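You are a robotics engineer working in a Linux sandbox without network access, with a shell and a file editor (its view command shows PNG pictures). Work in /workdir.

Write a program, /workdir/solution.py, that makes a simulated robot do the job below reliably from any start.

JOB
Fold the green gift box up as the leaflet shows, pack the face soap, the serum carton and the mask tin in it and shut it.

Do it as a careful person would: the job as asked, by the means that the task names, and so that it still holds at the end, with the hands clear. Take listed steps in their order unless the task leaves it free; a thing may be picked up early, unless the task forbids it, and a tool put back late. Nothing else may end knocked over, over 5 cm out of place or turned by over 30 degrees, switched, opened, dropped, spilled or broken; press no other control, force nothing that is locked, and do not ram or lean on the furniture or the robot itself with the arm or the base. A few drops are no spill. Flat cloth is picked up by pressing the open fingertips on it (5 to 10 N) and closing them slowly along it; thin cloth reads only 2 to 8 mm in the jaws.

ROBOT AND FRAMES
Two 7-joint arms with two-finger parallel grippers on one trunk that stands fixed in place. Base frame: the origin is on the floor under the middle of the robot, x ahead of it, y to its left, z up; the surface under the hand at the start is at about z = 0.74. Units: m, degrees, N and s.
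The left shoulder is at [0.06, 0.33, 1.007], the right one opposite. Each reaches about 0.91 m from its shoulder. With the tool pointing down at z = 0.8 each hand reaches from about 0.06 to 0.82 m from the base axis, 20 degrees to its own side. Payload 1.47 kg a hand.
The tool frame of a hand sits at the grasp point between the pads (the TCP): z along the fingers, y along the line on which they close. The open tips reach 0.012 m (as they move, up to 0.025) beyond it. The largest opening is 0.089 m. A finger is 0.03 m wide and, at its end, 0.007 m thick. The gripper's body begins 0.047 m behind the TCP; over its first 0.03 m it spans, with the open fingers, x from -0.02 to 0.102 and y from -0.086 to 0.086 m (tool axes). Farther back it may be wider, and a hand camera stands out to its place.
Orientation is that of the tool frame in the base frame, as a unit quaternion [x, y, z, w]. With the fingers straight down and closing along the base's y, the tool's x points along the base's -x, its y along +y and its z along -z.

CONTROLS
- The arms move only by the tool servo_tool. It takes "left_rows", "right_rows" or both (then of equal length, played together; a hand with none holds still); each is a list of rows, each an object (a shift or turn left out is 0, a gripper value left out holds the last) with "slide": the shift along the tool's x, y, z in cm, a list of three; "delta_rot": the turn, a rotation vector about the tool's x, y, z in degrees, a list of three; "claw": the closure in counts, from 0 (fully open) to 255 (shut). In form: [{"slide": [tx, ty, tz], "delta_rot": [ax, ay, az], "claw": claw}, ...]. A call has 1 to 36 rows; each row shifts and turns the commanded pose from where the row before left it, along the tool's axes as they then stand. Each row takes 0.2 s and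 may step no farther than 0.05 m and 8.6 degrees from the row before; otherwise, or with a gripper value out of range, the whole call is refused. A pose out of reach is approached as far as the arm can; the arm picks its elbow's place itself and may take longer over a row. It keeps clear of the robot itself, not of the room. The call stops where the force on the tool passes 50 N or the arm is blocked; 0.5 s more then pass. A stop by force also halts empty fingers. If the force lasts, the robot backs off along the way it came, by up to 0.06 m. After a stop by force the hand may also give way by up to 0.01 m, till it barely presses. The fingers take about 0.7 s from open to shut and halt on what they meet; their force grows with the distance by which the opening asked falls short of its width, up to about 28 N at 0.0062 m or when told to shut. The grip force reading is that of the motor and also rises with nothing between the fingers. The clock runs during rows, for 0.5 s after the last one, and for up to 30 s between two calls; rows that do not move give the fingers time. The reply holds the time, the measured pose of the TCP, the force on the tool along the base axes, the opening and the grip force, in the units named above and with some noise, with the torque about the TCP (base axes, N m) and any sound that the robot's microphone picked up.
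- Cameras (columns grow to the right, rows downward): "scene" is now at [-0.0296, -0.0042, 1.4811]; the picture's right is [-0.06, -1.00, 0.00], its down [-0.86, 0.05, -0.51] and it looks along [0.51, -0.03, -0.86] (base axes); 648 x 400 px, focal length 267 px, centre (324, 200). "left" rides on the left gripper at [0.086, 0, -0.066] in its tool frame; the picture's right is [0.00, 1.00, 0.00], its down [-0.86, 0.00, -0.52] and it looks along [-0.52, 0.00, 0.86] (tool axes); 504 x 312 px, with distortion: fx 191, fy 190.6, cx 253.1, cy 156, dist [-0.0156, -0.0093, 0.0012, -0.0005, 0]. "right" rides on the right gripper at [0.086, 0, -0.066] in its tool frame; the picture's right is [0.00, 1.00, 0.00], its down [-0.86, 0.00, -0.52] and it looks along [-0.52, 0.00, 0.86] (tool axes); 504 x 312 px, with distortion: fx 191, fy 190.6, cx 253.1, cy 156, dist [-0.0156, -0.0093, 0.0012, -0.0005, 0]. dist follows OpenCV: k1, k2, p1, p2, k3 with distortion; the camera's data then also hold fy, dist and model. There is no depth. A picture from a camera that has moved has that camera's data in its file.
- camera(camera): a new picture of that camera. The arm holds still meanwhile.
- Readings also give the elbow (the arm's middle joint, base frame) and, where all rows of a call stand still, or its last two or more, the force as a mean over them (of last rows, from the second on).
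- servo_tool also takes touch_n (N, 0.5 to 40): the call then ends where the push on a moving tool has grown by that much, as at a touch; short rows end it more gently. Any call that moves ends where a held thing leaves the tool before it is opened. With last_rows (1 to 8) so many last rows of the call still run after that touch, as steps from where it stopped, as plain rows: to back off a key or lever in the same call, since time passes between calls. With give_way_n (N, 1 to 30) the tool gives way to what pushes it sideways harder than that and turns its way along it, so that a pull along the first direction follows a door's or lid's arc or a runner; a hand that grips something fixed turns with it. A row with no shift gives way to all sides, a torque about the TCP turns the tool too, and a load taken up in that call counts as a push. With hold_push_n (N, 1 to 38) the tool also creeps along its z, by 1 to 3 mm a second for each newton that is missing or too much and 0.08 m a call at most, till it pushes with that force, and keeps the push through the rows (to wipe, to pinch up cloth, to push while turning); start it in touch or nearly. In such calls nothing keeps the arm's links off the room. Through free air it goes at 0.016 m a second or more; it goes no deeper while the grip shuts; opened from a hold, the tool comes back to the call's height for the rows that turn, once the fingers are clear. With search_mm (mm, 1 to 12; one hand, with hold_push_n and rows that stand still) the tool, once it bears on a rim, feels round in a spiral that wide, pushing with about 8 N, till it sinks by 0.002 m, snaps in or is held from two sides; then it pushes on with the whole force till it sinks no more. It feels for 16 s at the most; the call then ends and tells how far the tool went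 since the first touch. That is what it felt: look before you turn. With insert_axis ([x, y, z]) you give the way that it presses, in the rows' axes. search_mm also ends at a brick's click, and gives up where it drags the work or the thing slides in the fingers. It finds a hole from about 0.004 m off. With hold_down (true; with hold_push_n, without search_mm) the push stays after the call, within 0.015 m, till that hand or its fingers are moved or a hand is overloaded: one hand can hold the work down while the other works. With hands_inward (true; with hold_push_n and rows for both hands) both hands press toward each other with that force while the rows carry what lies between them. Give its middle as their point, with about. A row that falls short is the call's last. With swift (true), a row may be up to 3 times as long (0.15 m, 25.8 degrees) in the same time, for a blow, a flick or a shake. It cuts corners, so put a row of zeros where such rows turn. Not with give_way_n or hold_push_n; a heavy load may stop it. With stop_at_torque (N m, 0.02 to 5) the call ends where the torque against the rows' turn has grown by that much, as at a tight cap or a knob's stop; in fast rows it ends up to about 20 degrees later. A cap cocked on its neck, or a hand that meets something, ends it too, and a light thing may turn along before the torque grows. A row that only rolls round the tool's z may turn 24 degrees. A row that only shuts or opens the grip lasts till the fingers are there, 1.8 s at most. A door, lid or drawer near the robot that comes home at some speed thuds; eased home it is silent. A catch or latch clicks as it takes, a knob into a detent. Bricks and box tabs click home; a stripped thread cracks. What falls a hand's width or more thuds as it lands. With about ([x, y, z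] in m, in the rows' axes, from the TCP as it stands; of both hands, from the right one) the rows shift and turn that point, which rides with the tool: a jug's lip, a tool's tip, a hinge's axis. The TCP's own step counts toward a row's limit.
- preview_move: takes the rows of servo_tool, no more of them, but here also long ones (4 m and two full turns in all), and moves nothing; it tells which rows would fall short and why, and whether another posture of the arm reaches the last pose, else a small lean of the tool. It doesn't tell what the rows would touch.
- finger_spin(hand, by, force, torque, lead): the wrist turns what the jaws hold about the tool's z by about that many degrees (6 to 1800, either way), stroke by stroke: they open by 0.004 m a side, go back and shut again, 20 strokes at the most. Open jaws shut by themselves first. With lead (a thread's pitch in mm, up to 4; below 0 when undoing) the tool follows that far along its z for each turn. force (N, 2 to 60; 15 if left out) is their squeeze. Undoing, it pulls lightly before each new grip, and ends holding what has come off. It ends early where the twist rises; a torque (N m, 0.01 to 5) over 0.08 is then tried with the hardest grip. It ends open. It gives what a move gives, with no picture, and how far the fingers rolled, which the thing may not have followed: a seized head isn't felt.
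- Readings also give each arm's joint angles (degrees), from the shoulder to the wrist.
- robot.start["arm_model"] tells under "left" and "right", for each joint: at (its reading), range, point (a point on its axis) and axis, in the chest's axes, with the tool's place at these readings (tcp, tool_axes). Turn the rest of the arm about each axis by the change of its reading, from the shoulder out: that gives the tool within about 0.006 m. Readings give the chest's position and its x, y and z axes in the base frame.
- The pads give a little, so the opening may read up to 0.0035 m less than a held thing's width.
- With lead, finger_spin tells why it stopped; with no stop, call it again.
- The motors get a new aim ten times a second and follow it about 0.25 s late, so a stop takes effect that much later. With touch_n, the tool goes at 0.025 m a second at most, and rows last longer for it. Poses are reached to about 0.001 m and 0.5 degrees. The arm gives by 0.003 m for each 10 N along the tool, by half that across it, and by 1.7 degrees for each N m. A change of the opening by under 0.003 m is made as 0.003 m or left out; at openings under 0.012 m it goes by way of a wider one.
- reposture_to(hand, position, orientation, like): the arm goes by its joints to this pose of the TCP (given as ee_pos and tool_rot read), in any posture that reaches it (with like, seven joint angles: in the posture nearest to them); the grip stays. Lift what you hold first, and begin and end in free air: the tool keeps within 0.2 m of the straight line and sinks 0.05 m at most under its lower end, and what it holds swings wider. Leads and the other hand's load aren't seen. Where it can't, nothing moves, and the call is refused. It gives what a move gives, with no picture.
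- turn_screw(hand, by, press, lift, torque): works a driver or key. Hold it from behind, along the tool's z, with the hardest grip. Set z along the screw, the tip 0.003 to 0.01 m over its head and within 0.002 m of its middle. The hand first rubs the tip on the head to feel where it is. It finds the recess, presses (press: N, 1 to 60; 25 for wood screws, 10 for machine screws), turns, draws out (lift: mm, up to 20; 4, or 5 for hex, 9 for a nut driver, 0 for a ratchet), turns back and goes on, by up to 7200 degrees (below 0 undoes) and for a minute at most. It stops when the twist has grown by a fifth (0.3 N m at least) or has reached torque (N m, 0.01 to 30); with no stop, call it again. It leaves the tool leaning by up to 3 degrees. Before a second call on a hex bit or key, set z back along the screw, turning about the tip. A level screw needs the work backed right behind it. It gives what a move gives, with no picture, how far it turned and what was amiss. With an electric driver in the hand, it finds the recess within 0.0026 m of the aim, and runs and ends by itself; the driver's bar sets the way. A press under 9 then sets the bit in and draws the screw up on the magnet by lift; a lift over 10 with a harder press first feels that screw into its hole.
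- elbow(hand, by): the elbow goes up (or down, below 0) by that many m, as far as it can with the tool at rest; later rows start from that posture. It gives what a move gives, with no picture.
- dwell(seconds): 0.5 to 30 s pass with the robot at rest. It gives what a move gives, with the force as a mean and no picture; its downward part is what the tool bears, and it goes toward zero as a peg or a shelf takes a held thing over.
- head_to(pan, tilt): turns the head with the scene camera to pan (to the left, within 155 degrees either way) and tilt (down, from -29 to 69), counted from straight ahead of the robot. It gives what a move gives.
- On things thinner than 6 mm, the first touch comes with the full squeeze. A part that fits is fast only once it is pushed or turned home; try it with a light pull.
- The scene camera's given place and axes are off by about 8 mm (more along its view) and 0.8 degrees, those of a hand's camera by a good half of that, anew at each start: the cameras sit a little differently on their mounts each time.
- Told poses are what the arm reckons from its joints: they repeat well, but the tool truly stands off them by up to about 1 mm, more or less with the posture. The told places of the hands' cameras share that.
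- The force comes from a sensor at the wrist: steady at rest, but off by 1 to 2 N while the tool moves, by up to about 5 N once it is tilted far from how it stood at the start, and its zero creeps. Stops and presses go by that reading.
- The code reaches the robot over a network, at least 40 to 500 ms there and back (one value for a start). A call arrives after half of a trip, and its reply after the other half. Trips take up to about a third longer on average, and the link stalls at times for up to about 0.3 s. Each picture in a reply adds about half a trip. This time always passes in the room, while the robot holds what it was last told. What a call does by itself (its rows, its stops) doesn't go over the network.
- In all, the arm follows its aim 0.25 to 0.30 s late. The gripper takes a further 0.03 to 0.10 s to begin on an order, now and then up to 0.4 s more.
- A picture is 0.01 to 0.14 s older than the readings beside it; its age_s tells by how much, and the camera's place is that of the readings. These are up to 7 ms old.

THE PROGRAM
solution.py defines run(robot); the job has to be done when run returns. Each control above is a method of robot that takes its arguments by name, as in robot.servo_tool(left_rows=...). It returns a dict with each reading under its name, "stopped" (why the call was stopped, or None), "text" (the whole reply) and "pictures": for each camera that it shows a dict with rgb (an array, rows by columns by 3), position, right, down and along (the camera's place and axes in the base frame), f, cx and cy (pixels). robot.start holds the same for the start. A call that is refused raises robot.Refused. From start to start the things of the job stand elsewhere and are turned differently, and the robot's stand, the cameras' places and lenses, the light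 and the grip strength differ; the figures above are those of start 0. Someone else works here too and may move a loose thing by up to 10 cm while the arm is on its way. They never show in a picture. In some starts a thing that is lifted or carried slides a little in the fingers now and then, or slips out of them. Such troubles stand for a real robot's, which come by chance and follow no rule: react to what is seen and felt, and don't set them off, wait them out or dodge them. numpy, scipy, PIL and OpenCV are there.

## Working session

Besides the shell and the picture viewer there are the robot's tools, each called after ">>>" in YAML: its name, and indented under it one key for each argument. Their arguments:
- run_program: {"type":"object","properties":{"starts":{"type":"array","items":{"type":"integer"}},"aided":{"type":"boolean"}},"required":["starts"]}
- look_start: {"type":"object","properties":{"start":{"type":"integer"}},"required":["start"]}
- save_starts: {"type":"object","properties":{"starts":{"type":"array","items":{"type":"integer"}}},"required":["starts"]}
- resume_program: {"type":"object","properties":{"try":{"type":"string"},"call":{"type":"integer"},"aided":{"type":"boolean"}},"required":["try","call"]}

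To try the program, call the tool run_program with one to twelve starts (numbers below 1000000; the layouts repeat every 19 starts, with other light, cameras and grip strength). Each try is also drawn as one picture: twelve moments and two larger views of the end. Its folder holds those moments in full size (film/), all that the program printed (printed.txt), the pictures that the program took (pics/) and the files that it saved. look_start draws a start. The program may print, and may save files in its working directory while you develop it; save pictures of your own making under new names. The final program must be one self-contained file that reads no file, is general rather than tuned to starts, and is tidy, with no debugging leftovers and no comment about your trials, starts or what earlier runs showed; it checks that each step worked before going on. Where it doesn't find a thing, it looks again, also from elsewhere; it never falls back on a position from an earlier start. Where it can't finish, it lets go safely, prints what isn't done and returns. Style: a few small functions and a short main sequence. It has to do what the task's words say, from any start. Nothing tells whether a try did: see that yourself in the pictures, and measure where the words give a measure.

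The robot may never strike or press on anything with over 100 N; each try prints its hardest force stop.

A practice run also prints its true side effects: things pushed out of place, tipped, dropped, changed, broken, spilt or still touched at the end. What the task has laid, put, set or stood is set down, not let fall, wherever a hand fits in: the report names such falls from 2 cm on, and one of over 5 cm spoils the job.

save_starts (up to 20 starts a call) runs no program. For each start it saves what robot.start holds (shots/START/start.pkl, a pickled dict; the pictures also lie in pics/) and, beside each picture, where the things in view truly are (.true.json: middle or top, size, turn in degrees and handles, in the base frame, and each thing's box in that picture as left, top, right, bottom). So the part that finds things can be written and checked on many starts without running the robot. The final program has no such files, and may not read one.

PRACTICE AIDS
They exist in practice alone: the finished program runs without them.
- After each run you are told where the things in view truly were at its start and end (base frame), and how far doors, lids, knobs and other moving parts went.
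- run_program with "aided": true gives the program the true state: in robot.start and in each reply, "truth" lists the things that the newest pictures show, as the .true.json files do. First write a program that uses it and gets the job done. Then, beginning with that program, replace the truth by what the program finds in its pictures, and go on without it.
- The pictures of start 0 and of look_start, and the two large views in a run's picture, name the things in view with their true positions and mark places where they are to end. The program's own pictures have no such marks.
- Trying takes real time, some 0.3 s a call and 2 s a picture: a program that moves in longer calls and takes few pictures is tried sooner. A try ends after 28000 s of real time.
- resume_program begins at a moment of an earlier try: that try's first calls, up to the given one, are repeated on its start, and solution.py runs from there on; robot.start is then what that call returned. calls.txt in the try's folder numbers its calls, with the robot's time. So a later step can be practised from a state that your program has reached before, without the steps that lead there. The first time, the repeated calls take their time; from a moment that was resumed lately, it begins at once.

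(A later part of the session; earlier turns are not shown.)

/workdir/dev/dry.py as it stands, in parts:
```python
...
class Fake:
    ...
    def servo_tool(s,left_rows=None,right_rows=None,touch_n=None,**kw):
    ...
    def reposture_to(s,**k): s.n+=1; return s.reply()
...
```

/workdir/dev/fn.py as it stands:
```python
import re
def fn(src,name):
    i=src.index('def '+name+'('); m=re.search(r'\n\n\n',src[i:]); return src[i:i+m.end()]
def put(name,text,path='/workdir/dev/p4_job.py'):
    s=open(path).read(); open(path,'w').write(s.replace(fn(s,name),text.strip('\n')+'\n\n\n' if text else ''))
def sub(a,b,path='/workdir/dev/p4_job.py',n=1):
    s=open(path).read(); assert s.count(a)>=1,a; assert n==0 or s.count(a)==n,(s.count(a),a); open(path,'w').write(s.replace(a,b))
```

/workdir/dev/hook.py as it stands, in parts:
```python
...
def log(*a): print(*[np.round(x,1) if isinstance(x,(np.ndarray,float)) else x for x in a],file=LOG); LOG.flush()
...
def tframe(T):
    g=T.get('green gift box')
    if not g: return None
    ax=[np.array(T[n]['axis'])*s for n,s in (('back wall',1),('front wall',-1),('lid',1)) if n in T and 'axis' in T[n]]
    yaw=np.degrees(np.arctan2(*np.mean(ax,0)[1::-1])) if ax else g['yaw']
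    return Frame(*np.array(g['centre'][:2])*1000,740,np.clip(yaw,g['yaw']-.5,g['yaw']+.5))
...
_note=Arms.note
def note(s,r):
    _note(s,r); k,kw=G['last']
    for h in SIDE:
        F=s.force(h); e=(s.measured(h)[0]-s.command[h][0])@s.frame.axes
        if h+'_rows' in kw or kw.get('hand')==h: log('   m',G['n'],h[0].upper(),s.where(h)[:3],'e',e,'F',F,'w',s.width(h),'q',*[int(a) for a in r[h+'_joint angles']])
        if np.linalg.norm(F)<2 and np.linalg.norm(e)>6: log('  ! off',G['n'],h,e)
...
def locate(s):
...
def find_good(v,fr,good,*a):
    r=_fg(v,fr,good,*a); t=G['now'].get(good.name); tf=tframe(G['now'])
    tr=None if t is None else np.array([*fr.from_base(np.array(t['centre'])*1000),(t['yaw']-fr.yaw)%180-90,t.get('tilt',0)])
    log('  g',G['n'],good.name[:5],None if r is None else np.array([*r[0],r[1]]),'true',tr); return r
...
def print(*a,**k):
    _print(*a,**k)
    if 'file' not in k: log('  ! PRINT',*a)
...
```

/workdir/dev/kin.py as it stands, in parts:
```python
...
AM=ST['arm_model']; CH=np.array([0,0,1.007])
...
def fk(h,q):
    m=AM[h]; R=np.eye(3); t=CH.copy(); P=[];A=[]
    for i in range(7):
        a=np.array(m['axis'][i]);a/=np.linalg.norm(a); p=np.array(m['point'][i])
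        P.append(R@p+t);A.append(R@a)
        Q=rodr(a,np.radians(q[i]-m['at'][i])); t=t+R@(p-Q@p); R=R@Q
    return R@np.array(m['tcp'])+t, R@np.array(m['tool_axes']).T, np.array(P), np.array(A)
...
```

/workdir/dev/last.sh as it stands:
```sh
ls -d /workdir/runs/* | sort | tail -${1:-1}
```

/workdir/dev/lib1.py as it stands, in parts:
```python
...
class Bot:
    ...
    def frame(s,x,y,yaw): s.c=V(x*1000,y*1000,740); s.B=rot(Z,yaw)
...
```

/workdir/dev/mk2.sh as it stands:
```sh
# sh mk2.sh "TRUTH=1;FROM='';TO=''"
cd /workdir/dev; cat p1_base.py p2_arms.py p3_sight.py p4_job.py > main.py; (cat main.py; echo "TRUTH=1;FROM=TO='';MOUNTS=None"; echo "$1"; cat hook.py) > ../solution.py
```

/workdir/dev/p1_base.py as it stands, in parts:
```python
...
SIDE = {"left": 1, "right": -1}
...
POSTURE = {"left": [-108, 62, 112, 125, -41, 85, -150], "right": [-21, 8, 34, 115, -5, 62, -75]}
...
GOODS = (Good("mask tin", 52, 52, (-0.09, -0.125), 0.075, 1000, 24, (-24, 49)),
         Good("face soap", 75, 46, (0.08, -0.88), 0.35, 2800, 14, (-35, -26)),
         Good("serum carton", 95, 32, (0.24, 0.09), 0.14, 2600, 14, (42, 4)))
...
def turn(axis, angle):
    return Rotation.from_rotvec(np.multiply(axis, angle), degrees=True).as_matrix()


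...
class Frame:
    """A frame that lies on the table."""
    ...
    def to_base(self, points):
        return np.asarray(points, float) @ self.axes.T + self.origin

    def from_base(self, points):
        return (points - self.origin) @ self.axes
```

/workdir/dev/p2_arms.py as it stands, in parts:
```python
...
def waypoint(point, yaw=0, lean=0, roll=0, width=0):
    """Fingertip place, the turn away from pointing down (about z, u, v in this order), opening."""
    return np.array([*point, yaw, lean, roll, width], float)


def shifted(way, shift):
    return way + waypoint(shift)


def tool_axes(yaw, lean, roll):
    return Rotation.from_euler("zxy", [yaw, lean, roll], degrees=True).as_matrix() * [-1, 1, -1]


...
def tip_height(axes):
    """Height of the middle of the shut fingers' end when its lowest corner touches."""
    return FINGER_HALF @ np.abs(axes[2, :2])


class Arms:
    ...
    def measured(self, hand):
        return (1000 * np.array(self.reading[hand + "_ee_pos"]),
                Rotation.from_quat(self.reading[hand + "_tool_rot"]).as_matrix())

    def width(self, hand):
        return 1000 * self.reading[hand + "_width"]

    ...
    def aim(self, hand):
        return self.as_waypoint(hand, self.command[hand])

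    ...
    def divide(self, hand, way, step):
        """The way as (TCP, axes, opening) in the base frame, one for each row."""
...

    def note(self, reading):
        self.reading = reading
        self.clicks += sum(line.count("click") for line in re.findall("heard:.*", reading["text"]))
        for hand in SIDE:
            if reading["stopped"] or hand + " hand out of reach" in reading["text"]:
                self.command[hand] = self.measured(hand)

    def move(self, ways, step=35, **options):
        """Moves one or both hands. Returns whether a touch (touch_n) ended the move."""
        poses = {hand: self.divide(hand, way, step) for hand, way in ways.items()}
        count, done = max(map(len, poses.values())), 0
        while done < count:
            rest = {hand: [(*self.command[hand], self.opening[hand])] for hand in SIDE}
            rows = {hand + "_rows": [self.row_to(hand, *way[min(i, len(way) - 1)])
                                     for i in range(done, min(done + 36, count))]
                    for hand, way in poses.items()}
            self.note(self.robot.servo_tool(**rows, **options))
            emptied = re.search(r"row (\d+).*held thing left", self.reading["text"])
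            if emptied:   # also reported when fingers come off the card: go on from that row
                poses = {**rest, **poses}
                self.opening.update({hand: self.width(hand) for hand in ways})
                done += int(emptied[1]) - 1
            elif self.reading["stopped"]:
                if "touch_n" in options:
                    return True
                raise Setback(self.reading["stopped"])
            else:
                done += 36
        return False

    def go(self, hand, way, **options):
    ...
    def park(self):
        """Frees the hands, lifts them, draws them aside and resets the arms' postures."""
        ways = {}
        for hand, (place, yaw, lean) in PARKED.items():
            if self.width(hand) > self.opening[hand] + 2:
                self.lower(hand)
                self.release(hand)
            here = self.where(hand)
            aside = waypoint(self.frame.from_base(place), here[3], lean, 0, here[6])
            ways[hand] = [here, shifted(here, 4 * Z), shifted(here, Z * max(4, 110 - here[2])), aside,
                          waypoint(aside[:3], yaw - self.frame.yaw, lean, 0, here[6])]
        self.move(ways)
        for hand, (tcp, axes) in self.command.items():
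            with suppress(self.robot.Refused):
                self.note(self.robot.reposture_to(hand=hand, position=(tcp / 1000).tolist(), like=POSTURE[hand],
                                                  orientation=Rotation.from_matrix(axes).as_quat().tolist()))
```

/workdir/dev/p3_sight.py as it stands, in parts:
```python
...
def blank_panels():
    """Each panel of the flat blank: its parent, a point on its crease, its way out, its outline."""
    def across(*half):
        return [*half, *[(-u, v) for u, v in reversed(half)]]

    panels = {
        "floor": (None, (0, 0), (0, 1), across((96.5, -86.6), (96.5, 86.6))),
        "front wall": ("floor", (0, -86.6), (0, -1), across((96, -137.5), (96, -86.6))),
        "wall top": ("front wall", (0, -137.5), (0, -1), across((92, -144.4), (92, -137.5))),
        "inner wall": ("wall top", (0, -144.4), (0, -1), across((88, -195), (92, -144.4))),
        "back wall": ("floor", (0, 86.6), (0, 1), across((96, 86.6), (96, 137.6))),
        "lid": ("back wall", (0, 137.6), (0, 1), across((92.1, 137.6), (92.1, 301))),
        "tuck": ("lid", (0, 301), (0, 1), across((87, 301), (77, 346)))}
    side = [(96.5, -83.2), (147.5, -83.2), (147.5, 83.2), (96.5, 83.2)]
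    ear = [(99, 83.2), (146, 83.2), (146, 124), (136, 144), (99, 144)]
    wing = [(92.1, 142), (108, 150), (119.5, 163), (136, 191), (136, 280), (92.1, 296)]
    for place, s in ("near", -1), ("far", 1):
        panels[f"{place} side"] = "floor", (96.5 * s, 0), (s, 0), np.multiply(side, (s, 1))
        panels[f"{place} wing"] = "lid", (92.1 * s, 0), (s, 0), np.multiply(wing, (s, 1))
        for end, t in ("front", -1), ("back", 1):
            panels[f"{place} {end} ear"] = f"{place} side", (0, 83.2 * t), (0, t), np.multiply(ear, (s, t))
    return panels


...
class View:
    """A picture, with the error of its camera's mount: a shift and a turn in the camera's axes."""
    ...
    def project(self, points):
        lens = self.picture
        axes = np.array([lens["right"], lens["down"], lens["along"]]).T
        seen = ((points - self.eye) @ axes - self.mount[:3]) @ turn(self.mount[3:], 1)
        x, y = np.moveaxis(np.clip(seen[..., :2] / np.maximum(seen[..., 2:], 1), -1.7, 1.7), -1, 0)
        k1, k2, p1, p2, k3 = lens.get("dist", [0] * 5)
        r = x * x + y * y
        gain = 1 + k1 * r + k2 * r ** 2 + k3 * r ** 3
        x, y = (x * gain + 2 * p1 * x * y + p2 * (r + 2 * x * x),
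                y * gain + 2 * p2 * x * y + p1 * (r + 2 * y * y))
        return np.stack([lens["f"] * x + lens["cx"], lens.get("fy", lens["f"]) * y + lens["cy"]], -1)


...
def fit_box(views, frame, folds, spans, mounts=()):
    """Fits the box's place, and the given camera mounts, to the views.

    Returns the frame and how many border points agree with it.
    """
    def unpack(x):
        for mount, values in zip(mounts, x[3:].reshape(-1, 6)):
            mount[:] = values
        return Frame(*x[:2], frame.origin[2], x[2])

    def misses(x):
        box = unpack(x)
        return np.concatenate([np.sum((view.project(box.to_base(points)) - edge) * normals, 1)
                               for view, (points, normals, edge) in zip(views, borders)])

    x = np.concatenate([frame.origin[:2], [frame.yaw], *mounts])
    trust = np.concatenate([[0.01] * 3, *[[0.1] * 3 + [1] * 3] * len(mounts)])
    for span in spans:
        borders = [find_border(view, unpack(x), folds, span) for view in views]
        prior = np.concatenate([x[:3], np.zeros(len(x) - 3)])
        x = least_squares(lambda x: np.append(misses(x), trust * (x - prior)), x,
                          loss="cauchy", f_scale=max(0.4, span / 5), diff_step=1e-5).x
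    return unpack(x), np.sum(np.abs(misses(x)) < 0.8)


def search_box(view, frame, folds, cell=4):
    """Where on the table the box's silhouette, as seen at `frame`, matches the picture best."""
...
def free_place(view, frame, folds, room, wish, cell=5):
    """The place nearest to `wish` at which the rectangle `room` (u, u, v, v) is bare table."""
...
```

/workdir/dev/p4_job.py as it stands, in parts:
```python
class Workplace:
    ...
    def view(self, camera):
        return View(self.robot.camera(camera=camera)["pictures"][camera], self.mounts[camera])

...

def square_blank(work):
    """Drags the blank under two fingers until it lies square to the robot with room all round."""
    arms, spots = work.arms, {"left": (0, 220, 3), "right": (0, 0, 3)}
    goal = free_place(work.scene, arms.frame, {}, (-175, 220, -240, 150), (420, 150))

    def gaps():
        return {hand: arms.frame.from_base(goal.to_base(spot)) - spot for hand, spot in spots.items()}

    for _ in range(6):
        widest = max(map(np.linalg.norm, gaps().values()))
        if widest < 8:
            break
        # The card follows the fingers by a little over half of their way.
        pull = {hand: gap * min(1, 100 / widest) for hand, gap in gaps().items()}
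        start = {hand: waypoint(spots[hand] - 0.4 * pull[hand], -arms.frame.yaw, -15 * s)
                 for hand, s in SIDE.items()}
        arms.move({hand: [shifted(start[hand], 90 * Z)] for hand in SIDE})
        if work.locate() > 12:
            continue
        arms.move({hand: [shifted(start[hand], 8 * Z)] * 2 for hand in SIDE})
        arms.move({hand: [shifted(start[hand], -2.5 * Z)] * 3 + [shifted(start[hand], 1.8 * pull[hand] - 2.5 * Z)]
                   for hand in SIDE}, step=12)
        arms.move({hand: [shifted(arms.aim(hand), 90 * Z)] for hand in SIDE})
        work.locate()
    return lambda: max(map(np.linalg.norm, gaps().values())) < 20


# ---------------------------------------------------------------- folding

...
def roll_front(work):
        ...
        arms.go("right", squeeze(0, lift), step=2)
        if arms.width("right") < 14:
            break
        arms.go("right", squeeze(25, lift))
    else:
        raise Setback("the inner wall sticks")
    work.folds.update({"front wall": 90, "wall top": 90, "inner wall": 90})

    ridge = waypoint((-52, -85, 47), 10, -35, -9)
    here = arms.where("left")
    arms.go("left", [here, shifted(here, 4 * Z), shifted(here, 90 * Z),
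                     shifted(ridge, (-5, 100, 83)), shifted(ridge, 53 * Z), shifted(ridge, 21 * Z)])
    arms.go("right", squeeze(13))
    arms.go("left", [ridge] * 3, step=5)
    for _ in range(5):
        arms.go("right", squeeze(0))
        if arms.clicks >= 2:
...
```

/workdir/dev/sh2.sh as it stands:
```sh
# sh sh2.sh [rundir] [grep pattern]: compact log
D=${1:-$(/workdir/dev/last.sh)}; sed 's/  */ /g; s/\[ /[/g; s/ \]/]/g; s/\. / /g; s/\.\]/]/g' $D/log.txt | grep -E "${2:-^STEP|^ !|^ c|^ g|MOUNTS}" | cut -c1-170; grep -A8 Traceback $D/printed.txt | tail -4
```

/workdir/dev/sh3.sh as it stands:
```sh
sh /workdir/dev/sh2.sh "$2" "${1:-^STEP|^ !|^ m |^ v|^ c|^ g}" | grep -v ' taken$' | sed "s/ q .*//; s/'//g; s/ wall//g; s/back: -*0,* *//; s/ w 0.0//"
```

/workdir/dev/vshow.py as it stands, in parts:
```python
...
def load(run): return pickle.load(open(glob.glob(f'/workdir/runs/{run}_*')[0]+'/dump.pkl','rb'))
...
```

```bash
cd /workdir; sh dev/sh3.sh '^STEP|^ !|^ v|^ c|^ g|MOUNTS' runs/056_start2 | awk '!/^ c .*\] *$/' | cut -c1-130;  sh dev/sh3.sh '' runs/056_start2 | awk '/STEP locking/,/STEP bringing/' | head -50
```

```text
STEP finding the blank 0
MOUNTS {"scene": [1.11, 4.24, -20.67, -1.11, -0.08, 0.68], "left": [2.63, -2.25, -0.55, -0.38, -0.32, 0.87], "right": [1.46, 5.45,
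STEP squaring the blank 26
STEP folding the near side 66
 c 90 true [519 181 2.3] err [-0.5 0.2 -0.1] {near back ear: -40}
STEP folding the far side 90
 c 92 true [519 181 2.3] err [-0.5 0.4 -0.1] {near side: 92, near front ear: -37}
 c 114 true [517 181 4] err [-0.6 0.5 -0.6] {far back ear: -38}
STEP folding the near back ear 114
 c 116 true [517 181 4] err [-0.5 0.5 -0.5] {far side: 92, far front ear: -38}
 c 131 true [517 181 4] err [-0.3 0.2 -0.5] {near back ear: 88}
STEP folding the far back ear 131
 c 133 true [517 181 4] err [-0.1 0.4 -0.5] {near side: 88}
 c 149 true [517 181 4] err [0.9 0.4 -0.3] {far back ear: 88}
STEP folding the near front ear 149
 c 151 true [517 181 4] err [1.3 0 -0.3] {far side: 87}
STEP folding the far front ear 166
 c 168 true [518 181 4] err [0.3 0.2 -0.4] {near front ear: 88}
STEP raising the front 182
 c 184 true [518 182 4] err [0.8 -0 -0.3] {far front ear: 87}
 c 202 true [519 183 4] err [1.7 -5.4 0.3] {inner: 56, top: 6}
STEP locking the front 202
 c 204 true [519 183 4] err [1.9 -5.3 0.2] {front: 45}
 c 242 true [520 179 2.9] err [0.2 -0.1 -0.2] {wall top: 73, front: 90}
 ! PRINT locking the front: not done yet
 c 244 true [520 179 2.9] err [0.4 -0.3 -0.3] {near side: 90, far side: 90, inner: 106, far front ear: 90}
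 ! 266 heard: click, click
 c 273 true [522 180 2.9] err [0.3 0.2 -0.3] {wall top: 79}
STEP bringing the box to the tray 273
 c 275 true [522 180 2.9] err [0.3 0.1 -0.2] {inner: 100}
 c 282 true [519 46 0.5] err [0.1 -3.3 -0.2] {wall top: 77, inner: 102}
STEP folding the near wing 282
 c 307 true [518 47 0.6] err [0.3 -3.6 -0.1] {near wing: 94}
STEP folding the far wing 307
STEP folding the tuck 331
 c 333 true [522 48 1.7] err [-0.5 -3 -0.2] {far wing: 95}
 c 355 true [521 48 1.7] err [0.5 -3 -0.2] {tuck: 54}
STEP raising the back 355
STEP packing the mask tin 372
 g 373 mask [103 -224.3 0] true [102 -220 14.4 -11.6 0]
 g 375 mask [103.8 -223.8 -0] true [101.6 -220 14.4 -11.6 0]
 c 379 true [522 48 1.1] err [0.9 -5.3 -1.7] {back: 30}
 g 386 mask [-20.5 52.2 -0] true [-24.1 52.1 13.4 -11.6 0]
STEP packing the face soap 386
 g 387 face [-65.4 -190.4 -4.6] true [-64.2 -186.2 14.4 -5.6 0]
 g 389 face [-65.2 -190.3 -5.3] true [-64.3 -186.4 14.4 -5.6 0]
 g 400 face [-32.6 -23.5 1.9] true [-35.5 -22.2 13.4 -0.5 0]
STEP packing the serum carton 400
 g 401 serum [18.8 -207.4 -16.5] true [18.7 -202.7 15.4 -16.6 0]
 g 403 serum [19.4 -207.3 -16] true [19 -202.7 15.4 -16.5 0]
 g 414 serum [50.4 7.1 -0.4] true [42.2 7.6 14.4 0.5 0]
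STEP shutting the lid 414
 v 429 [522 48 0.6] {tuck: 100, lid: 74, back: 85}
 v 432 [522 48 0.5] {lid: 79, back: 87, tuck: 93}
 c 438 true [522 48 0.5] err [0.1 -2.4 -0.5] {tuck: 86, lid: 94}
STEP locking the front 202
 m 203 L [0.7 56 100] e [0.7 1 0] F [0.2 0.2 0]
 c 204 true [519 183 4] err [1.9 -5.3 0.2] {front: 45}
 m 205 L [0.7 55.1 100.1] e [0.7 0.1 0.1] F [0.4 0.2 0]
 m 206 L [0.4 55.2 16.8] e [0.4 0.2 -0.1] F [0.1 0.2 0.2]
 m 207 L [0.3 56.3 11.3] e [0.2 -2.3 8.2] F [-3.4 -1.3 16.7]
 m 208 L [0.3 56.3 11.2] e [2.5 -1.8 12.9] F [-4.8 1.7 27.7]
 m 209 L [0.2 56.3 11.2] e [5.6 -0.8 13.5] F [-0.7 0.6 27.9]
 m 210 L [0.3 56.2 11.1] e [6.1 0.7 13.8] F [-0.1 3.2 28]
 c 211 true [519 183 4] err [1.7 -5.8 0.2] 
 m 212 R [44.6 -166.3 100.4] e [-0.4 -0.2 0.4] F [0.3 -0.1 0.6] w 50.4
 m 213 R [45 -151.4 47.8] e [0 -0.3 1] F [0.6 0.2 0.9] w 50.4
 m 214 R [44.6 -70.5 36.9] e [-0.4 -0.7 2.2] F [0.3 -0.1 3] w 50.8
 m 215 R [44.6 -73.9 24.8] e [-0.5 2.1 3.4] F [0.8 3.7 3.8] w 26.4
 m 216 R [44.7 -78.9 12.5] e [-0.6 3.8 4.5] F [0.4 4.9 4.3] w 9.6
 m 217 R [43.3 -80.3 12.3] e [-2 2.5 -1.7] F [1.5 6.5 -3.3] w 9.2
 m 218 L [-52 -85.1 67.8] e [-0 -0.2 -0.1] F [0.3 0.2 0.1]
 m 219 R [45.1 -83.2 16] e [0 -0.5 -0] F [0 0.3 0.5] w 12.8
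 m 220 L [-50.2 -87.9 59.1] e [0 0 0] F [0.3 -0.3 3.3]
 m 221 L [-50.1 -88.1 57.1] e [1.6 -2.7 9.8] F [0.7 -0.6 20.9]
 m 221 R [44.8 -83.4 15.7] e [-0.1 -0.6 -0.3] F [0.4 2 0.6] w 11.6
 m 222 R [44.7 -83.8 16.1] e [-0.2 -0.9 0.1] F [0 -1.2 2.1] w 9.2
 m 223 R [44.2 -83.1 15.3] e [-0.7 -0.3 -0.7] F [-1.2 2.1 0.1] w 13.6
 m 224 L [-50.1 -88.1 56.6] e [1.6 -2.7 11.3] F [0.1 -0.4 23.6]
 m 225 R [44.9 -83.7 16.2] e [-0 -0.8 0.2] F [-0 -1.4 3.1] w 9.2
 m 226 R [44 -82.9 15.2] e [-1 -0.1 -0.8] F [-0.9 2.6 -0.5] w 13.6
 m 227 L [-50 -88.1 56] e [1.8 -2.7 12.7] F [0.5 -1.6 25]
 m 228 R [44.4 -83.6 16.2] e [-0.5 -0.8 0.2] F [0.1 1.4 1.5] w 9.2
 m 229 R [44.6 -83.2 15.5] e [-0.4 -0.4 -0.5] F [-0.1 0.1 0.6] w 13.2
 m 230 L [-49.9 -88.1 55.5] e [1.9 -2.6 14.2] F [-0.3 0 28.8]
 m 231 R [44.4 -83.6 16.2] e [-0.5 -0.8 0.2] F [-0.4 -1.5 3.2] w 9.2
 m 232 R [44.3 -83.2 15.5] e [-0.7 -0.4 -0.5] F [-0.2 0.3 0.4] w 13.2
 m 233 L [-50 -88.8 55.2] e [1.8 -3.3 15.9] F [-1.2 0.7 32.6]
 m 234 R [44.5 -83.6 16.3] e [-0.4 -0.8 0.3] F [-2.2 -1.6 2.5] w 9.2
 m 235 R [44.7 -83.4 15.8] e [-0.3 -0.6 -0.2] F [-0.3 0.1 0.4] w 12.4
 m 236 L [-49.9 -89.3 55] e [1.9 -3.8 17.7] F [-1.4 1 34.5]
 m 237 L [-57 14.9 129] e [0 -0.2 -0.9] F [0.1 -0 0.2]
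 m 238 R [44.9 -83.1 100.5] e [-0.1 -0.3 -0.5] F [0 0.2 0.5] w 30.4
 m 239 L [-97 320.9 219.9] e [0.8 0.1 -0.5] F [0.1 0.2 0.2]
 m 239 R [-19.7 -406.9 210.6] e [0.7 0.1 0.2] F [0 0.1 0.7] w 30.4
 m 240 L [-98 320.8 221] e [-0.2 -0 0.6] F [0.3 0.2 0]
 m 241 R [-20 -406.9 210.3] e [0.4 -0.1 -0] F [-0.3 0.4 0.4] w 30.4
 c 242 true [520 179 2.9] err [0.2 -0.1 -0.2] {wall top: 73, front: 90}
 ! PRINT locking the front: not done yet
 m 243 L [-0.1 55.8 99.6] e [-0.1 0.7 -0.3] F [0.5 0.7 0.4]
 c 244 true [520 179 2.9] err [0.4 -0.3 -0.3] {near side: 90, far side: 90, inner: 106, far front ear: 90}
 m 245 L [0.5 55.2 99.8] e [0.5 0.1 -0.1] F [0.2 0.3 0]
 m 246 L [-0.4 55.1 17] e [-0.4 0 0.2] F [0.3 0.2 0.2]
 m 247 L [1.2 56.8 11.3] e [1.1 -2 8.3] F [-3.2 -0.4 17.4]
 m 248 L [1.2 56.8 11.2] e [3.4 -1.7 12.8] F [-3.3 0.8 27.9]
```

```bash
cd /workdir
sh dev/sh2.sh runs/056_start10 '^ m 2[5-7] |^ m 24 '; sh dev/sh3.sh '' runs/056_start2 | awk '/STEP locking/,/STEP bringing/' | sed -n '57,72p'; cat dev/dry5.py | head -60; cat dev/iksim.py | head -50
```

```text
 m 24 L [142.9 311.2 220.4] e [0 0.1 0.1] F [0.4 -0.1 0.3] w 0.0 q -123 72 117 130 -48 87 -155
 m 25 R [-139.7 -363.5 210] e [0.4 0 -0.3] F [0.2 0.6 0] w 0.0 q -29 2 41 113 -1 64 -76
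 m 27 L [-19.3 237.1 106.8] e [0 0 0] F [0.4 0 0.3] w 0.0 q -138 85 116 168 -56 76 -147
 m 27 R [-52.4 -154.6 141.4] e [-62.5 -145.9 48.9] F [-0.1 0.2 -0.1] w 0.0 q -11 23 50 107 -11 57 -100
 m 255 R [44.8 -76.5 21.4] e [-0.2 -0.3 0] F [0.5 -0.4 0.3] w 25.2
 m 256 R [44.8 -84.2 8.7] e [-0.2 -1.3 0.7] F [-0.2 -2.6 1.6] w 9.2
 m 257 R [44.8 -83.9 11.8] e [-0.2 -0.9 -2.2] F [0.8 -0.9 -4.6] w 9.2
 m 258 L [-51.7 -84.8 68] e [0.3 0.1 0.1] F [0.1 0.1 0.1]
 m 259 R [45.5 -82.7 15.7] e [0.5 -0.1 -0.3] F [-0.2 0.5 -0.2] w 11.6
 m 260 L [-50.7 -86.6 57] e [1.2 -1.4 9.8] F [-2.4 2 20.3]
 m 261 R [45.3 -83 16] e [0.3 -0.3 -0] F [-0.1 -2.1 0.4] w 9.2
 m 262 R [44.6 -82.4 16.3] e [-0.4 0.3 0.3] F [0 0.3 0.3] w 13.2
 m 263 L [-50.6 -86.6 55.9] e [1.3 -1.3 10.7] F [-2.7 2 22.2]
 m 264 R [45.5 -83 16.9] e [0.5 -0.4 0.9] F [0.6 -2.4 3] w 9.6
 m 265 R [45.1 -82.4 16.2] e [0 0.2 0.2] F [-0.1 0.3 0.3] w 12.4
 ! 266 heard: click, click
 m 266 L [-50 -87.7 55.8] e [1.9 -2.3 12.6] F [-3.1 2 25.9]
 m 267 R [45 -83.2 16.8] e [-0 -0.6 0.8] F [0.8 -2.4 2.2] w 9.6
 m 268 L [-56.6 15.7 130] e [0.4 0.7 -0] F [0.3 -0.1 0.1]
 m 269 R [46 -82.5 101.4] e [0.8 0.1 0.4] F [-0.1 0.4 0.8] w 30.4
"""python3 dry5.py hand 'configs [(park x, y, yaw, lean, like)]' layouts: per step elbow min y, limits, errors"""
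import sys,os; A=sys.argv[:]; sys.argv=['',A[1],'[]']
t=open('/workdir/dev/dry3.py').read(); exec(t[:t.index('def one(')])
from kin import fk
src0=src; rg=np.array(AM[HAND]['range'])
def job(a):
    global src
    c,i=a
    src=__import__('re').sub('"'+HAND+r'": \(\([^)]*\)[^)]*\)',f'"{HAND}": (({c[0]}, {c[1]}, 950), {c[2]}, {c[3]})',src0,count=1); rec=record(i); res={}
    for tag,p,R in rec:
        if tag is None: q,e=follow(HAND,c[4],p,R,its=40); continue
        q,e=follow(HAND,q,p,R); r=res.setdefault(tag,[9,0,set()])
        r[0]=min(r[0],fk(HAND,q)[2][2:4,1 if HAND=='right' else 2].min()); r[1]=max(r[1],e*1000); r[2]|=set(np.where(np.minimum(q-rg[:,0],rg[:,1]-q)<1)[0]+1)
    return f'{i}: '+' '.join(f'{t}{r[0]*100:.0f}'+''.join(f'J{j}' for j in r[2])+(f'!{r[1]:.0f}' if r[1]>2 else '') for t,r in res.items())
with Pool(2) as p:
    for c in eval(A[2]): print(c); print('\n'.join(p.map(job,[(c,int(i)) for i in A[3:]])))
import numpy as np
from kin import fk, AM, Rot
def follow(h,q,p,R,W=np.ones(7),k=0.0,m=25,its=6):
    """local IK step to (p,R) [m], min-norm with clamps"""
    q=np.array(q,float); rg=np.array(AM[h]['range'])
    for it in range(its):
        pp,RR,P,A=fk(h,q)
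        e=np.r_[p-pp,0.3*Rot.from_matrix(R@RR.T).as_rotvec()]
        if np.linalg.norm(e)<3e-4: break
        J=np.vstack([np.cross(A,pp-P).T,0.3*A.T]); w=W.copy()
        for _ in range(3):
            Jw=J*w; S=np.linalg.inv(Jw@J.T+2e-5*np.eye(6)); dq=Jw.T@S@e
            if k:
                g=np.radians(np.clip(rg[:,0]+m-q,0,None)-np.clip(q-rg[:,1]+m,0,None))*k*(w>0)
                dq+=g-Jw.T@S@(J@g)
            dq*=min(1,0.25/np.abs(dq).max())
            n=q+np.degrees(dq); hit=((n<rg[:,0])&(q<=rg[:,0]+1e-6))|((n>rg[:,1])&(q>=rg[:,1]-1e-6))
            if not (hit&(w>0)).any(): break
            w=w*~hit
        q=np.clip(n,rg[:,0],rg[:,1])
    pp,RR,P,A=fk(h,q)
    return q,np.linalg.norm(np.r_[p-pp,0.3*Rot.from_matrix(R@RR.T).as_rotvec()])
if __name__=='__main__':
    import re,sys,pickle
    g={}; exec(open('p1_base.py').read()+open('p2_arms.py').read(),g); exec(open('x1.py').read().replace("open('log.txt','w')","open('/dev/null','w')"),g)
    real=[list(map(int,re.findall(r'\[([-\d, ]+)\]',l)[-1].split(','))) for l in open('../runs/047_start0/log.txt')]
    st=pickle.load(open('/workdir/shots/0/start.pkl','rb'))
    class F:
        Refused=RuntimeError
        def __init__(s):
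            s.p={h:np.array(st[h+'_ee_pos']) for h in AM}; s.R={h:Rot.from_quat(st[h+'_tool_rot']).as_matrix() for h in AM}; s.start=s.reply(); s.seg=[]; s.cur=[]
        def reply(s):
            r={'stopped':None,'text':''}
            for h in AM: r.update({h+'_ee_pos':s.p[h].copy(),h+'_tool_rot':Rot.from_matrix(s.R[h]).as_quat(),h+'_width':.0887,h+'_joint angles':[0]*7})
            return r
        def reposture_to(s,hand,**k): s.seg.append((hand,None)); return s.reply()
        def servo_tool(s,left_rows=None,right_rows=None):
            for h,rr in (('left',left_rows),('right',right_rows)):
                if not rr: continue
                L=[]
                for r in rr:
                    s.p[h]=s.p[h]+s.R[h]@np.array(r['slide'])/100; s.R[h]=s.R[h]@Rot.from_rotvec(r['delta_rot'],degrees=True).as_matrix(); L.append((s.p[h],s.R[h]))
                s.seg.append((h,L))
            return s.reply()
    f=F(); marks=[]
    g['print']=lambda *a,**k: marks.append(len(f.seg)-1)
    g['run'](f)
    def test(W,k,m,show=False):
        E=[]
        for i in range(1,len(real)):
```

```bash
cd /workdir; python3 - <<'EOF'
import pickle,cv2,numpy as np
T=[]
for r,n in (('056_start10',26),('056_start10',28)):
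    d=[d for d in pickle.load(open(f'runs/{r}/dump.pkl','rb')) if d['n']==n][0]
    T.append(cv2.imdecode(d['pic']['rgb'],1)[...,::-1])
cv2.imwrite('tmp/m.png',np.hstack(T))
EOF
```

```text
(no output)
```

View /workdir/tmp/m.png

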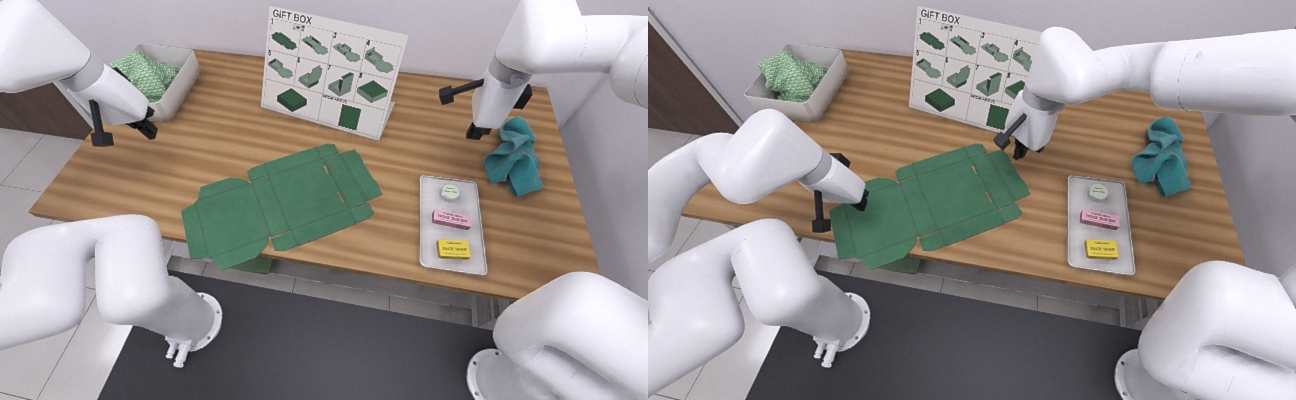

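```bash
cd /workdir/dev; python3 - <<'EOF'
import re,glob
for r in ('049_start0','053_start0','056_start2','056_start14'):
    st=None; m={}
    for l in open(f'../runs/{r}/log.txt'):
        if l.startswith('STEP'): st=''.join(w[0] for w in l.split()[1:-1] if w!='the')
        if ' q ' in l:
            q=list(map(int,l.split(' q ')[1].split())); h=l.split()[2]
            m[st,h]=max(m.get((st,h),0),q[3])
    print(r,{k[0]+k[1]:v for k,v in m.items() if v>140})
EOF
sed -n 1,30p dry3.py; sed "s/r\[0\]=min(r\[0\],fk(HAND,q)\[2\]\[2:4,1 if HAND=='right' else 2\].min())/r[0]=min(r[0],-q[3]\/100)/" dry5.py > dry6.py; timeout 550 python3 dry6.py left "[(400,490,10,-15,[-108,62,112,125,-41,85,-150])]" 0 1 4 5 8 13 14 17 18
```

```text
049_start0 {'fbL': 145, 'sbL': 146, 'fnsL': 153, 'fnbeL': 167, 'fnfeL': 155, 'fnfeR': 150, 'fffeL': 154, 'rfwL': 154, 'rfwR': 143, 'lfwL': 158}
053_start0 {'lfwL': 167, 'fnwL': 148, 'ftL': 153, 'rbwL': 142}
056_start2 {'fnbeL': 146, 'lfwL': 146}
056_start14 {'fbL': 142, 'sbL': 141}
"""python3 dry3.py hand 'likes' starts... : IK simulation; per step min joint margin / max pose error"""
import sys,os,pickle,numpy as np
import dry
from iksim import follow,AM,Rot
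from multiprocessing import Pool
GOAL={0:(400,150,20),1:(415,230,95),2:(520,185,50),3:(415,150,20),4:(465,235,85),5:(410,220,75),6:(420,150,20),7:(465,150,20),8:(400,165,30),9:(460,150,20),10:(420,150,20),11:(415,185,50),12:(420,195,60),13:(420,215,75),14:(420,285,145),15:(420,150,20),16:(420,150,20),17:(370,225,80),18:(425,255,120)}
src=open('/workdir/solution.py').read(); os.chdir('/workdir/tmp')
HAND=sys.argv[1]
class Rec(dry.Fake):
    def __init__(s,i): s.rec=[]; dry.Fake.__init__(s,i)
    def check(s,moved):
        if HAND in moved: s.rec.append((s.tag,s.p[HAND].copy(),s.R[HAND].copy()))
    def reposture_to(s,hand,**k):
        if hand==HAND: s.rec.append((None,s.p[HAND].copy(),s.R[HAND].copy()))
        return s.reply()
def record(i):
    g={'DRY':True}; exec(src,g); f=Rec(i); Frame=g['Frame']
    def force(s,h):
        L=sys._getframe(1).f_locals
        if 'unloaded' not in L: return np.zeros(3)
        return L['out']*18+[0,0,2.5] if 'out' in L else -L['push']
    g['Arms'].force=force; g['Workplace'].is_folded=lambda *a:True
    g['free_place']=lambda *a: Frame(GOAL[i][0],GOAL[i][2],740,0)
    w=g['Workplace'](g['Spy'](f)); w.arms.frame=Frame(*GOAL[i][:2],740,0); w.arms.clicks=2; w.arms.width=lambda h:3
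    w.arms.park(); f.rec=f.rec[-1:]
    for st in g['_steps']():
        if st[1].__name__ in ('survey','square_blank','pack') or (os.environ.get('ONLY') and not any(k in st[0] for k in os.environ['ONLY'].split(',')+['to the tray'])): continue
        f.tag=''.join(x[0] for x in st[0].split() if x!='the'); st[1](w,*st[2:]); w.arms.park()
    return f.rec
def one(a):
(400, 490, 10, -15, [-108, 62, 112, 125, -41, 85, -150])
0: fns-153 ffs-139 fnbe-168 ffbe-140 fnfe-155 fffe-155 rfw-155 lfw-169 bbtt-124 fnw-147 ffw-129 ft-155 rbw-147 sl-149J7
1: fns-148 ffs-136 fnbe-158 ffbe-136 fnfe-148 fffe-148 rfw-148 lfw-165 bbtt-124 fnw-139 ffw-125 ft-148 rbw-140J7 sl-146J7
4: fns-138 ffs-126 fnbe-149 ffbe-125 fnfe-138 fffe-138 rfw-138 lfw-155 bbtt-124 fnw-130 ffw-124 ft-138 rbw-132 sl-137J7
5: fns-150 ffs-137 fnbe-160 ffbe-137 fnfe-150 fffe-150 rfw-150 lfw-166 bbtt-124 fnw-142 ffw-125 ft-150 rbw-142 sl-147J7
8: fns-153 ffs-139 fnbe-166 ffbe-140 fnfe-155 fffe-155 rfw-155 lfw-169 bbtt-124 fnw-146 ffw-129 ft-154 rbw-146J7 sl-148J7
13: fns-148 ffs-135 fnbe-159 ffbe-135 fnfe-148 fffe-148 rfw-148 lfw-164 bbtt-124 fnw-140 ffw-125 ft-148 rbw-142J7 sl-145J7
14: fns-144 ffs-133 fnbe-154 ffbe-132 fnfe-143 fffe-143 rfw-143 lfw-164 bbtt-124 fnw-133 ffw-124 ft-143 rbw-136J7 sl-145J2J7
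17: fns-157 ffs-145 fnbe-166 ffbe-145 fnfe-157 fffe-157 rfw-157 lfw-173 bbtt-124 fnw-149 ffw-134 ft-157 rbw-149 sl-154J7
18: fns-145 ffs-133 fnbe-155 ffbe-133 fnfe-145 fffe-145 rfw-144 lfw-163 bbtt-124 fnw-135 ffw-124 ft-144 rbw-141J7 sl-144J7
```

```bash
cd /workdir/dev; cat kin.py; python3 - <<'EOF'
from kin import *
np.set_printoptions(suppress=True,precision=0,linewidth=200)
Q=[('FAIL',[-138,85,116,168,-56,76,-147])]
for r in ('049_start0','053_start0'):
    for l in open(f'../runs/{r}/log.txt'):
        if ' q ' in l and l.split()[2]=='L':
            q=list(map(int,l.split(' q ')[1].split()))
            if q[3]>162 and all(np.abs(np.array(q)-o).max()>3 for _,o in Q): Q.append((r[:3],q))
for n,q in Q:
    p,R,P,A=fk('left',q); print(n,q,*(P[i]*1000 for i in (1,2,3,4,5,6)),p*1000)
print(AM['left']['range'])
EOF
grep -h "would meet the robot" ../runs/*/log.txt | cut -c1-150 | sort | uniq | head -5;  grep -l "would meet the robot" ../runs/*/log.txt
```

```text
import numpy as np, pickle
from scipy.spatial.transform import Rotation as Rot
ST=pickle.load(open('/workdir/shots/0/start.pkl','rb'))
AM=ST['arm_model']; CH=np.array([0,0,1.007])
def rodr(a,t):
    K=np.array([[0,-a[2],a[1]],[a[2],0,-a[0]],[-a[1],a[0],0]]); return np.eye(3)+np.sin(t)*K+(1-np.cos(t))*K@K
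def fk(h,q):
    m=AM[h]; R=np.eye(3); t=CH.copy(); P=[];A=[]
    for i in range(7):
        a=np.array(m['axis'][i]);a/=np.linalg.norm(a); p=np.array(m['point'][i])
        P.append(R@p+t);A.append(R@a)
        Q=rodr(a,np.radians(q[i]-m['at'][i])); t=t+R@(p-Q@p); R=R@Q
    return R@np.array(m['tcp'])+t, R@np.array(m['tool_axes']).T, np.array(P), np.array(A)
def ik(h,p,R,q0,it=60,null=None):
    q=np.array(q0,float); rg=np.array(AM[h]['range'])
    for _ in range(it):
        pp,RR,P,A=fk(h,q)
        e=np.r_[p-pp,0.2*Rot.from_matrix(R@RR.T).as_rotvec()]
        if np.linalg.norm(e)<2e-4: break
        J=np.vstack([np.cross(A,pp-P).T,0.2*A.T])
        dq=J.T@np.linalg.solve(J@J.T+1e-4*np.eye(6),e)
        g=np.radians(np.clip(rg[:,0]+25-q,0,None)-np.clip(q-rg[:,1]+25,0,None))*0.3
        dq+=g-np.linalg.pinv(J)@(J@g)
        dq*=min(1,0.3/np.abs(dq).max())
        q=np.clip(q+np.degrees(dq),rg[:,0]+1,rg[:,1]-1)
    return q,np.linalg.norm(e)
if __name__=='__main__':
    print(fk('right',[169.8,-59.6,-124.8,90.2,-54.6,60.4,-119.3])[:2])
    for h in AM:
        p,R,P,A=fk(h,[0]*7); print(h,np.round(p,3),np.round(R,2)); print(np.round(P,3),np.round(A,2))
FAIL [-138, 85, 116, 168, -56, 76, -147] [  60.  330. 1007.] [-157.  525. 1033.] [-124.  559. 1056.] [ 205.  441. 1092.] [ 205.  441. 1092.] [ 283.  382. 1017.] [305. 346. 873.]
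049 [-128, 81, 109, 165, -40, 82, -140] [  60.  330. 1007.] [-118.  558. 1053.] [ -77.  586. 1070.] [ 239.  433. 1074.] [ 239.  433. 1074.] [279. 349. 993.] [244. 284. 863.]
049 [-126, 82, 84, 167, -63, 77, -140] [  60.  330. 1007.] [-111.  565. 1048.] [ -69.  596. 1042.] [237. 434. 983.] [237. 434. 983.] [274. 348. 902.] [235. 283. 773.]
053 [-109, 72, 104, 167, -55, 42, -123] [  60.  330. 1007.] [ -31.  593. 1098.] [  19.  606. 1110.] [ 260.  359. 1047.] [ 260.  359. 1047.] [ 320.  259. 1009.] [339. 172. 888.]
[[-175.0, 175.0], [-116.0, 118.0], [-175.0, 175.0], [-3.0, 181.0], [-175.0, 175.0], [-95.0, 178.0], [-175.0, 175.0]]
  ! 100 left hand out of reach, approached as far as the arm can: row 1 (row 1: the arm would meet the robot's body; short by 0.011 m and 0.0 degrees)
  ! 107 left hand out of reach, approached as far as the arm can: row 7 (row 7: the arm would meet the robot's body; short by 0.025 m and 1.0 degrees)
  ! 109 left hand out of reach, approached as far as the arm can: row 1 (row 1: the arm would meet the robot's body; short by 0.033 m and 0.0 degrees)
  ! 110 left hand out of reach, approached as far as the arm can: row 1 (row 1: the arm would meet the robot's body; short by 0.011 m and 0.0 degrees)
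  ! 113 left hand out of reach, approached as far as the arm can: row 4 (row 4: the arm would meet the robot's body; short by 0.027 m and 0.0 degrees)
../runs/056_start10/log.txt
```

```bash
cd /workdir/dev; python3 - <<'EOF'
from fn import *
P='p2_arms.py'
sub('''    def note(self, reading):
        self.reading = reading
        self.clicks += sum(line.count("click") for line in re.findall("heard:.*", reading["text"]))
        for hand in SIDE:
            if reading["stopped"] or hand + " hand out of reach" in reading["text"]:
                self.command[hand] = self.measured(hand)
''','''    def note(self, reading, moved=()):
        self.reading = reading
        self.clicks += sum(line.count("click") for line in re.findall("heard:.*", reading["text"]))
        for hand in SIDE:
            if reading["stopped"] or hand in moved and "out of reach" in reading["text"]:
                self.command[hand] = self.measured(hand)
''',P)
sub('''            self.note(self.robot.servo_tool(**rows, **options))
            emptied = re.search(r"row (\\d+).*held thing left", self.reading["text"])
''','''            self.note(self.robot.servo_tool(**rows, **options), poses)
            emptied = re.search(r"row (\\d+).*held thing left", self.reading["text"])
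            short = re.search(r"out of reach.*?row (\\d+)", self.reading["text"])
''',P)
sub('''            else:
                done += 36
''','''            elif short:   # the call has ended with that row
                self.opening.update({hand: self.width(hand) for hand in ways})
                done += int(short[1])
            else:
                done += 36
''',P)
sub('''        for hand, (tcp, axes) in self.command.items():
            with suppress(self.robot.Refused):
                self.note(self.robot.reposture_to(hand=hand, position=(tcp / 1000).tolist(), like=POSTURE[hand],
                                                  orientation=Rotation.from_matrix(axes).as_quat().tolist()))
''','''        for hand, way in ways.items():
            tcp, axes, _ = self.divide(hand, way[-1:], 35)[-1]
            with suppress(self.robot.Refused):
                self.note(self.robot.reposture_to(hand=hand, position=(tcp / 1000).tolist(), like=POSTURE[hand],
                                                  orientation=Rotation.from_matrix(axes).as_quat().tolist()))
                self.command[hand] = tcp, axes
''',P)
sub('def note(s,r):\n    _note(s,r)','def note(s,r,*a):\n    _note(s,r,*a)','hook.py')
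put('square_blank','''
def square_blank(work):
    """Drags the blank under two fingers until it lies square to the robot with room all round."""
    arms, spots = work.arms, {"left": (30, 220, 3), "right": (0, 0, 3)}
    goal = free_place(work.scene, arms.frame, {}, (-175, 220, -240, 150), (420, 150))

    def gaps():
        return {hand: arms.frame.from_base(goal.to_base(spot)) - spot for hand, spot in spots.items()}

    for _ in range(6):
        widest = max(map(np.linalg.norm, gaps().values()))
        if widest < 10:
            break
        # Pressed hard, the card follows the fingers by about half of their way.
        pull = {hand: gap * min(1, 100 / widest) for hand, gap in gaps().items()}
        tilts = {"left": (-arms.frame.yaw, -15, 15), "right": (-arms.frame.yaw, 15, 0)}
        start = {hand: waypoint(spots[hand] - 0.4 * pull[hand] + Z * tip_height(tool_axes(*tilt)), *tilt)
                 for hand, tilt in tilts.items()}
        arms.move({hand: [shifted(start[hand], 90 * Z)] for hand in SIDE})
        if work.locate() > 12:
            continue
        arms.move({hand: [shifted(start[hand], 6 * Z)] * 2 for hand in SIDE})
        arms.move({hand: [shifted(start[hand], -8 * Z)] * 3 + [shifted(start[hand], 1.8 * pull[hand] - 8 * Z)]
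                   for hand in SIDE}, step=8)
        arms.move({hand: [shifted(arms.aim(hand), 90 * Z)] for hand in SIDE})
        work.locate()
    return lambda: max(map(np.linalg.norm, gaps().values())) < 20
''')
sub('ridge = waypoint((-52, -85, 47), 10, -35, -9)','ridge = waypoint((-52, -81, 47), 10, -35, -9)')
sub('across((92, -144.4), (92, -137.5))','across((92, -145.9), (92, -136))','p3_sight.py')
EOF
sh mk2.sh ""; cat > cal.py <<'EOF'
"""calibration variants on survey pictures; errors of goods + box later in the run"""
from vshow import *
np.set_printoptions(suppress=True,precision=1,linewidth=200)
def calib(D,ds=None):
    S=[d for d in D if d['step'].startswith('finding')]; hv=[d for d in S if d['cam']!='scene'][:6]; sc=[d for d in S if d['cam']=='scene'][1]
    M={c:np.zeros(N) for c in ('scene','left','right')}
    V=lambda d:View({**d['pic'],'rgb':cv2.imdecode(d['pic']['rgb'],1)},M[d['cam']])
    views=[V(d) for d in hv]; scene=V(sc); z=S[-1]['frame'][2]
    b=search_box(scene,Frame(420,150,z,0),{}); b=fit_box(views,b,{},(25,12,6))[0]
    b=fit_box(views,b,{},(6,3,2),[M['left'],M['right']])[0]
    b,n=fit_box(views+[scene],b,{},(12,6,3,2),list(M.values()))
    return M,b,n,V,scene,sc
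N=int(sys.argv[1])
for r in sys.argv[2:]:
    D=pickle.load(open(f'/workdir/runs/{r}/dump.pkl','rb')); M,b,n,V,scene,sc=calib(D); t=tframe(sc['T'])
    print(r,n,'err',np.array([*(b.origin-t.origin),b.yaw-t.yaw]),M['scene'],M['left'][6:],M['right'][6:],'goods',*[find_good(scene,b,G)[0]-b.from_base(np.array(sc['T'][G.name]['centre'])*1000)[:2] for G in GOODS if G.name in sc['T']])
EOF
python3 cal.py 6 049_start0 056_start2 056_start10 056_start14
```

```text
049_start0 943 err [ 0.3  0.5 -0.7 -0. ] [ 9.1  0.3 -6.7 -0.6 -0.6 -0.1] [] [] goods [ 1.2 -1.5] [-0.1 -2.1] [ 0.5 -2.3]
056_start2 972 err [ 0.4  0.4 -0.4 -0.2] [  0.9   4.3 -20.6  -1.1  -0.1   0.7] [] [] goods [ 1.  -4.7] [-1.7 -3.5] [-0.5 -4.7]Traceback (most recent call last):
  File "/workdir/dev/cal.py", line 16, in <module>
    print(r,n,'err',np.array([*(b.origin-t.origin),b.yaw-t.yaw]),M['scene'],M['left'][6:],M['right'][6:],'goods',*[find_good(scene,b,G)[0]-b.from_base(np.array(sc['T'][G.name]['centre'])*1000)[:2] for G in GOODS if G.name in sc['T']])
                                                                                                                   ~~~~~~~~~~~~~~~~~~~~^^^
TypeError: 'NoneType' object is not subscriptable
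```

```bash
cd /workdir/dev; sed -i 's/t=tframe(sc\[.T.\])$/t=tframe(sc["T"]); c=Frame(b.origin[0],40,b.origin[2],0)/; s/find_good(scene,b,G)\[0\]-b.from_base/find_good(scene,c,G)[0]-c.from_base/' cal.py; python3 cal.py 6 056_start10 056_start14; cp p3_sight.py /tmp/p3_old.py; python3 - <<'EOF'
from fn import *
P='p3_sight.py'
sub('@ turn(self.mount[3:], 1)','@ turn(self.mount[3:6], 1)',P)
sub('x[3:].reshape(-1, 6)','x[3:].reshape(-1, 7)',P)
sub('- edge) * normals, 1)\n','- edge) * normals, 1) + view.mount[6]\n',P)
sub('[[0.1] * 3 + [1] * 3] * len(mounts)','[[0.1] * 3 + [1] * 4] * len(mounts)',P)
EOF
sh mk2.sh ""; python3 cal.py 7 049_start0 056_start2 056_start10 056_start14
```

```text
056_start10 854 err [-0.4 -1.8 -0.3 -0.2] [  0.6  -3.9 -17.5  -0.2  -0.4  -0.2] [] [] goods [ 1.2 -6.9] [-1.6 -6. ] [-0.  -6.6]
056_start14 883 err [ 0.3  0.1 -0.2 -0.1] [10.5 -7.9 -9.5  0.1  0.2 -0. ] [] [] goods [ 2.5 -1.9] [ 1.6 -2.9] [ 2.2 -2.9]
049_start0 1015 err [ 0.2  0.8 -0.7 -0. ] [ 9.3 -2.6 -3.8 -0.8 -0.7 -0.1 -0.2] [0.7] [-0.4] goods [ 0.4 -0.1] [ 0.1 -0.2] [ 0.1 -0.6]
056_start2 1016 err [ 0.5 -0.  -0.4 -0.3] [  0.5  -2.1 -16.8  -1.5  -0.1   0.8  -0.3] [-0.5] [-0.5] goods [ 0.5 -2.4] [-0.8 -1.9] [ 0.1 -3.4]
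056_start10 902 err [-0.6 -1.2 -0.3 -0.1] [ -0.4  -7.2 -15.7  -0.4  -0.4  -0.4  -0.2] [-0.] [0.6] goods [ 1.9 -5. ] [ 0.1 -5. ] [ 1.4 -5.3]
056_start14 963 err [ 0.   0.2 -0.2 -0.2] [  8.  -12.2  -7.2  -0.2   0.3   0.1  -0.2] [0.2] [-0.8] goods [ 1.3 -0.2] [ 1.7 -1.3] [ 1.5 -1.1]
```

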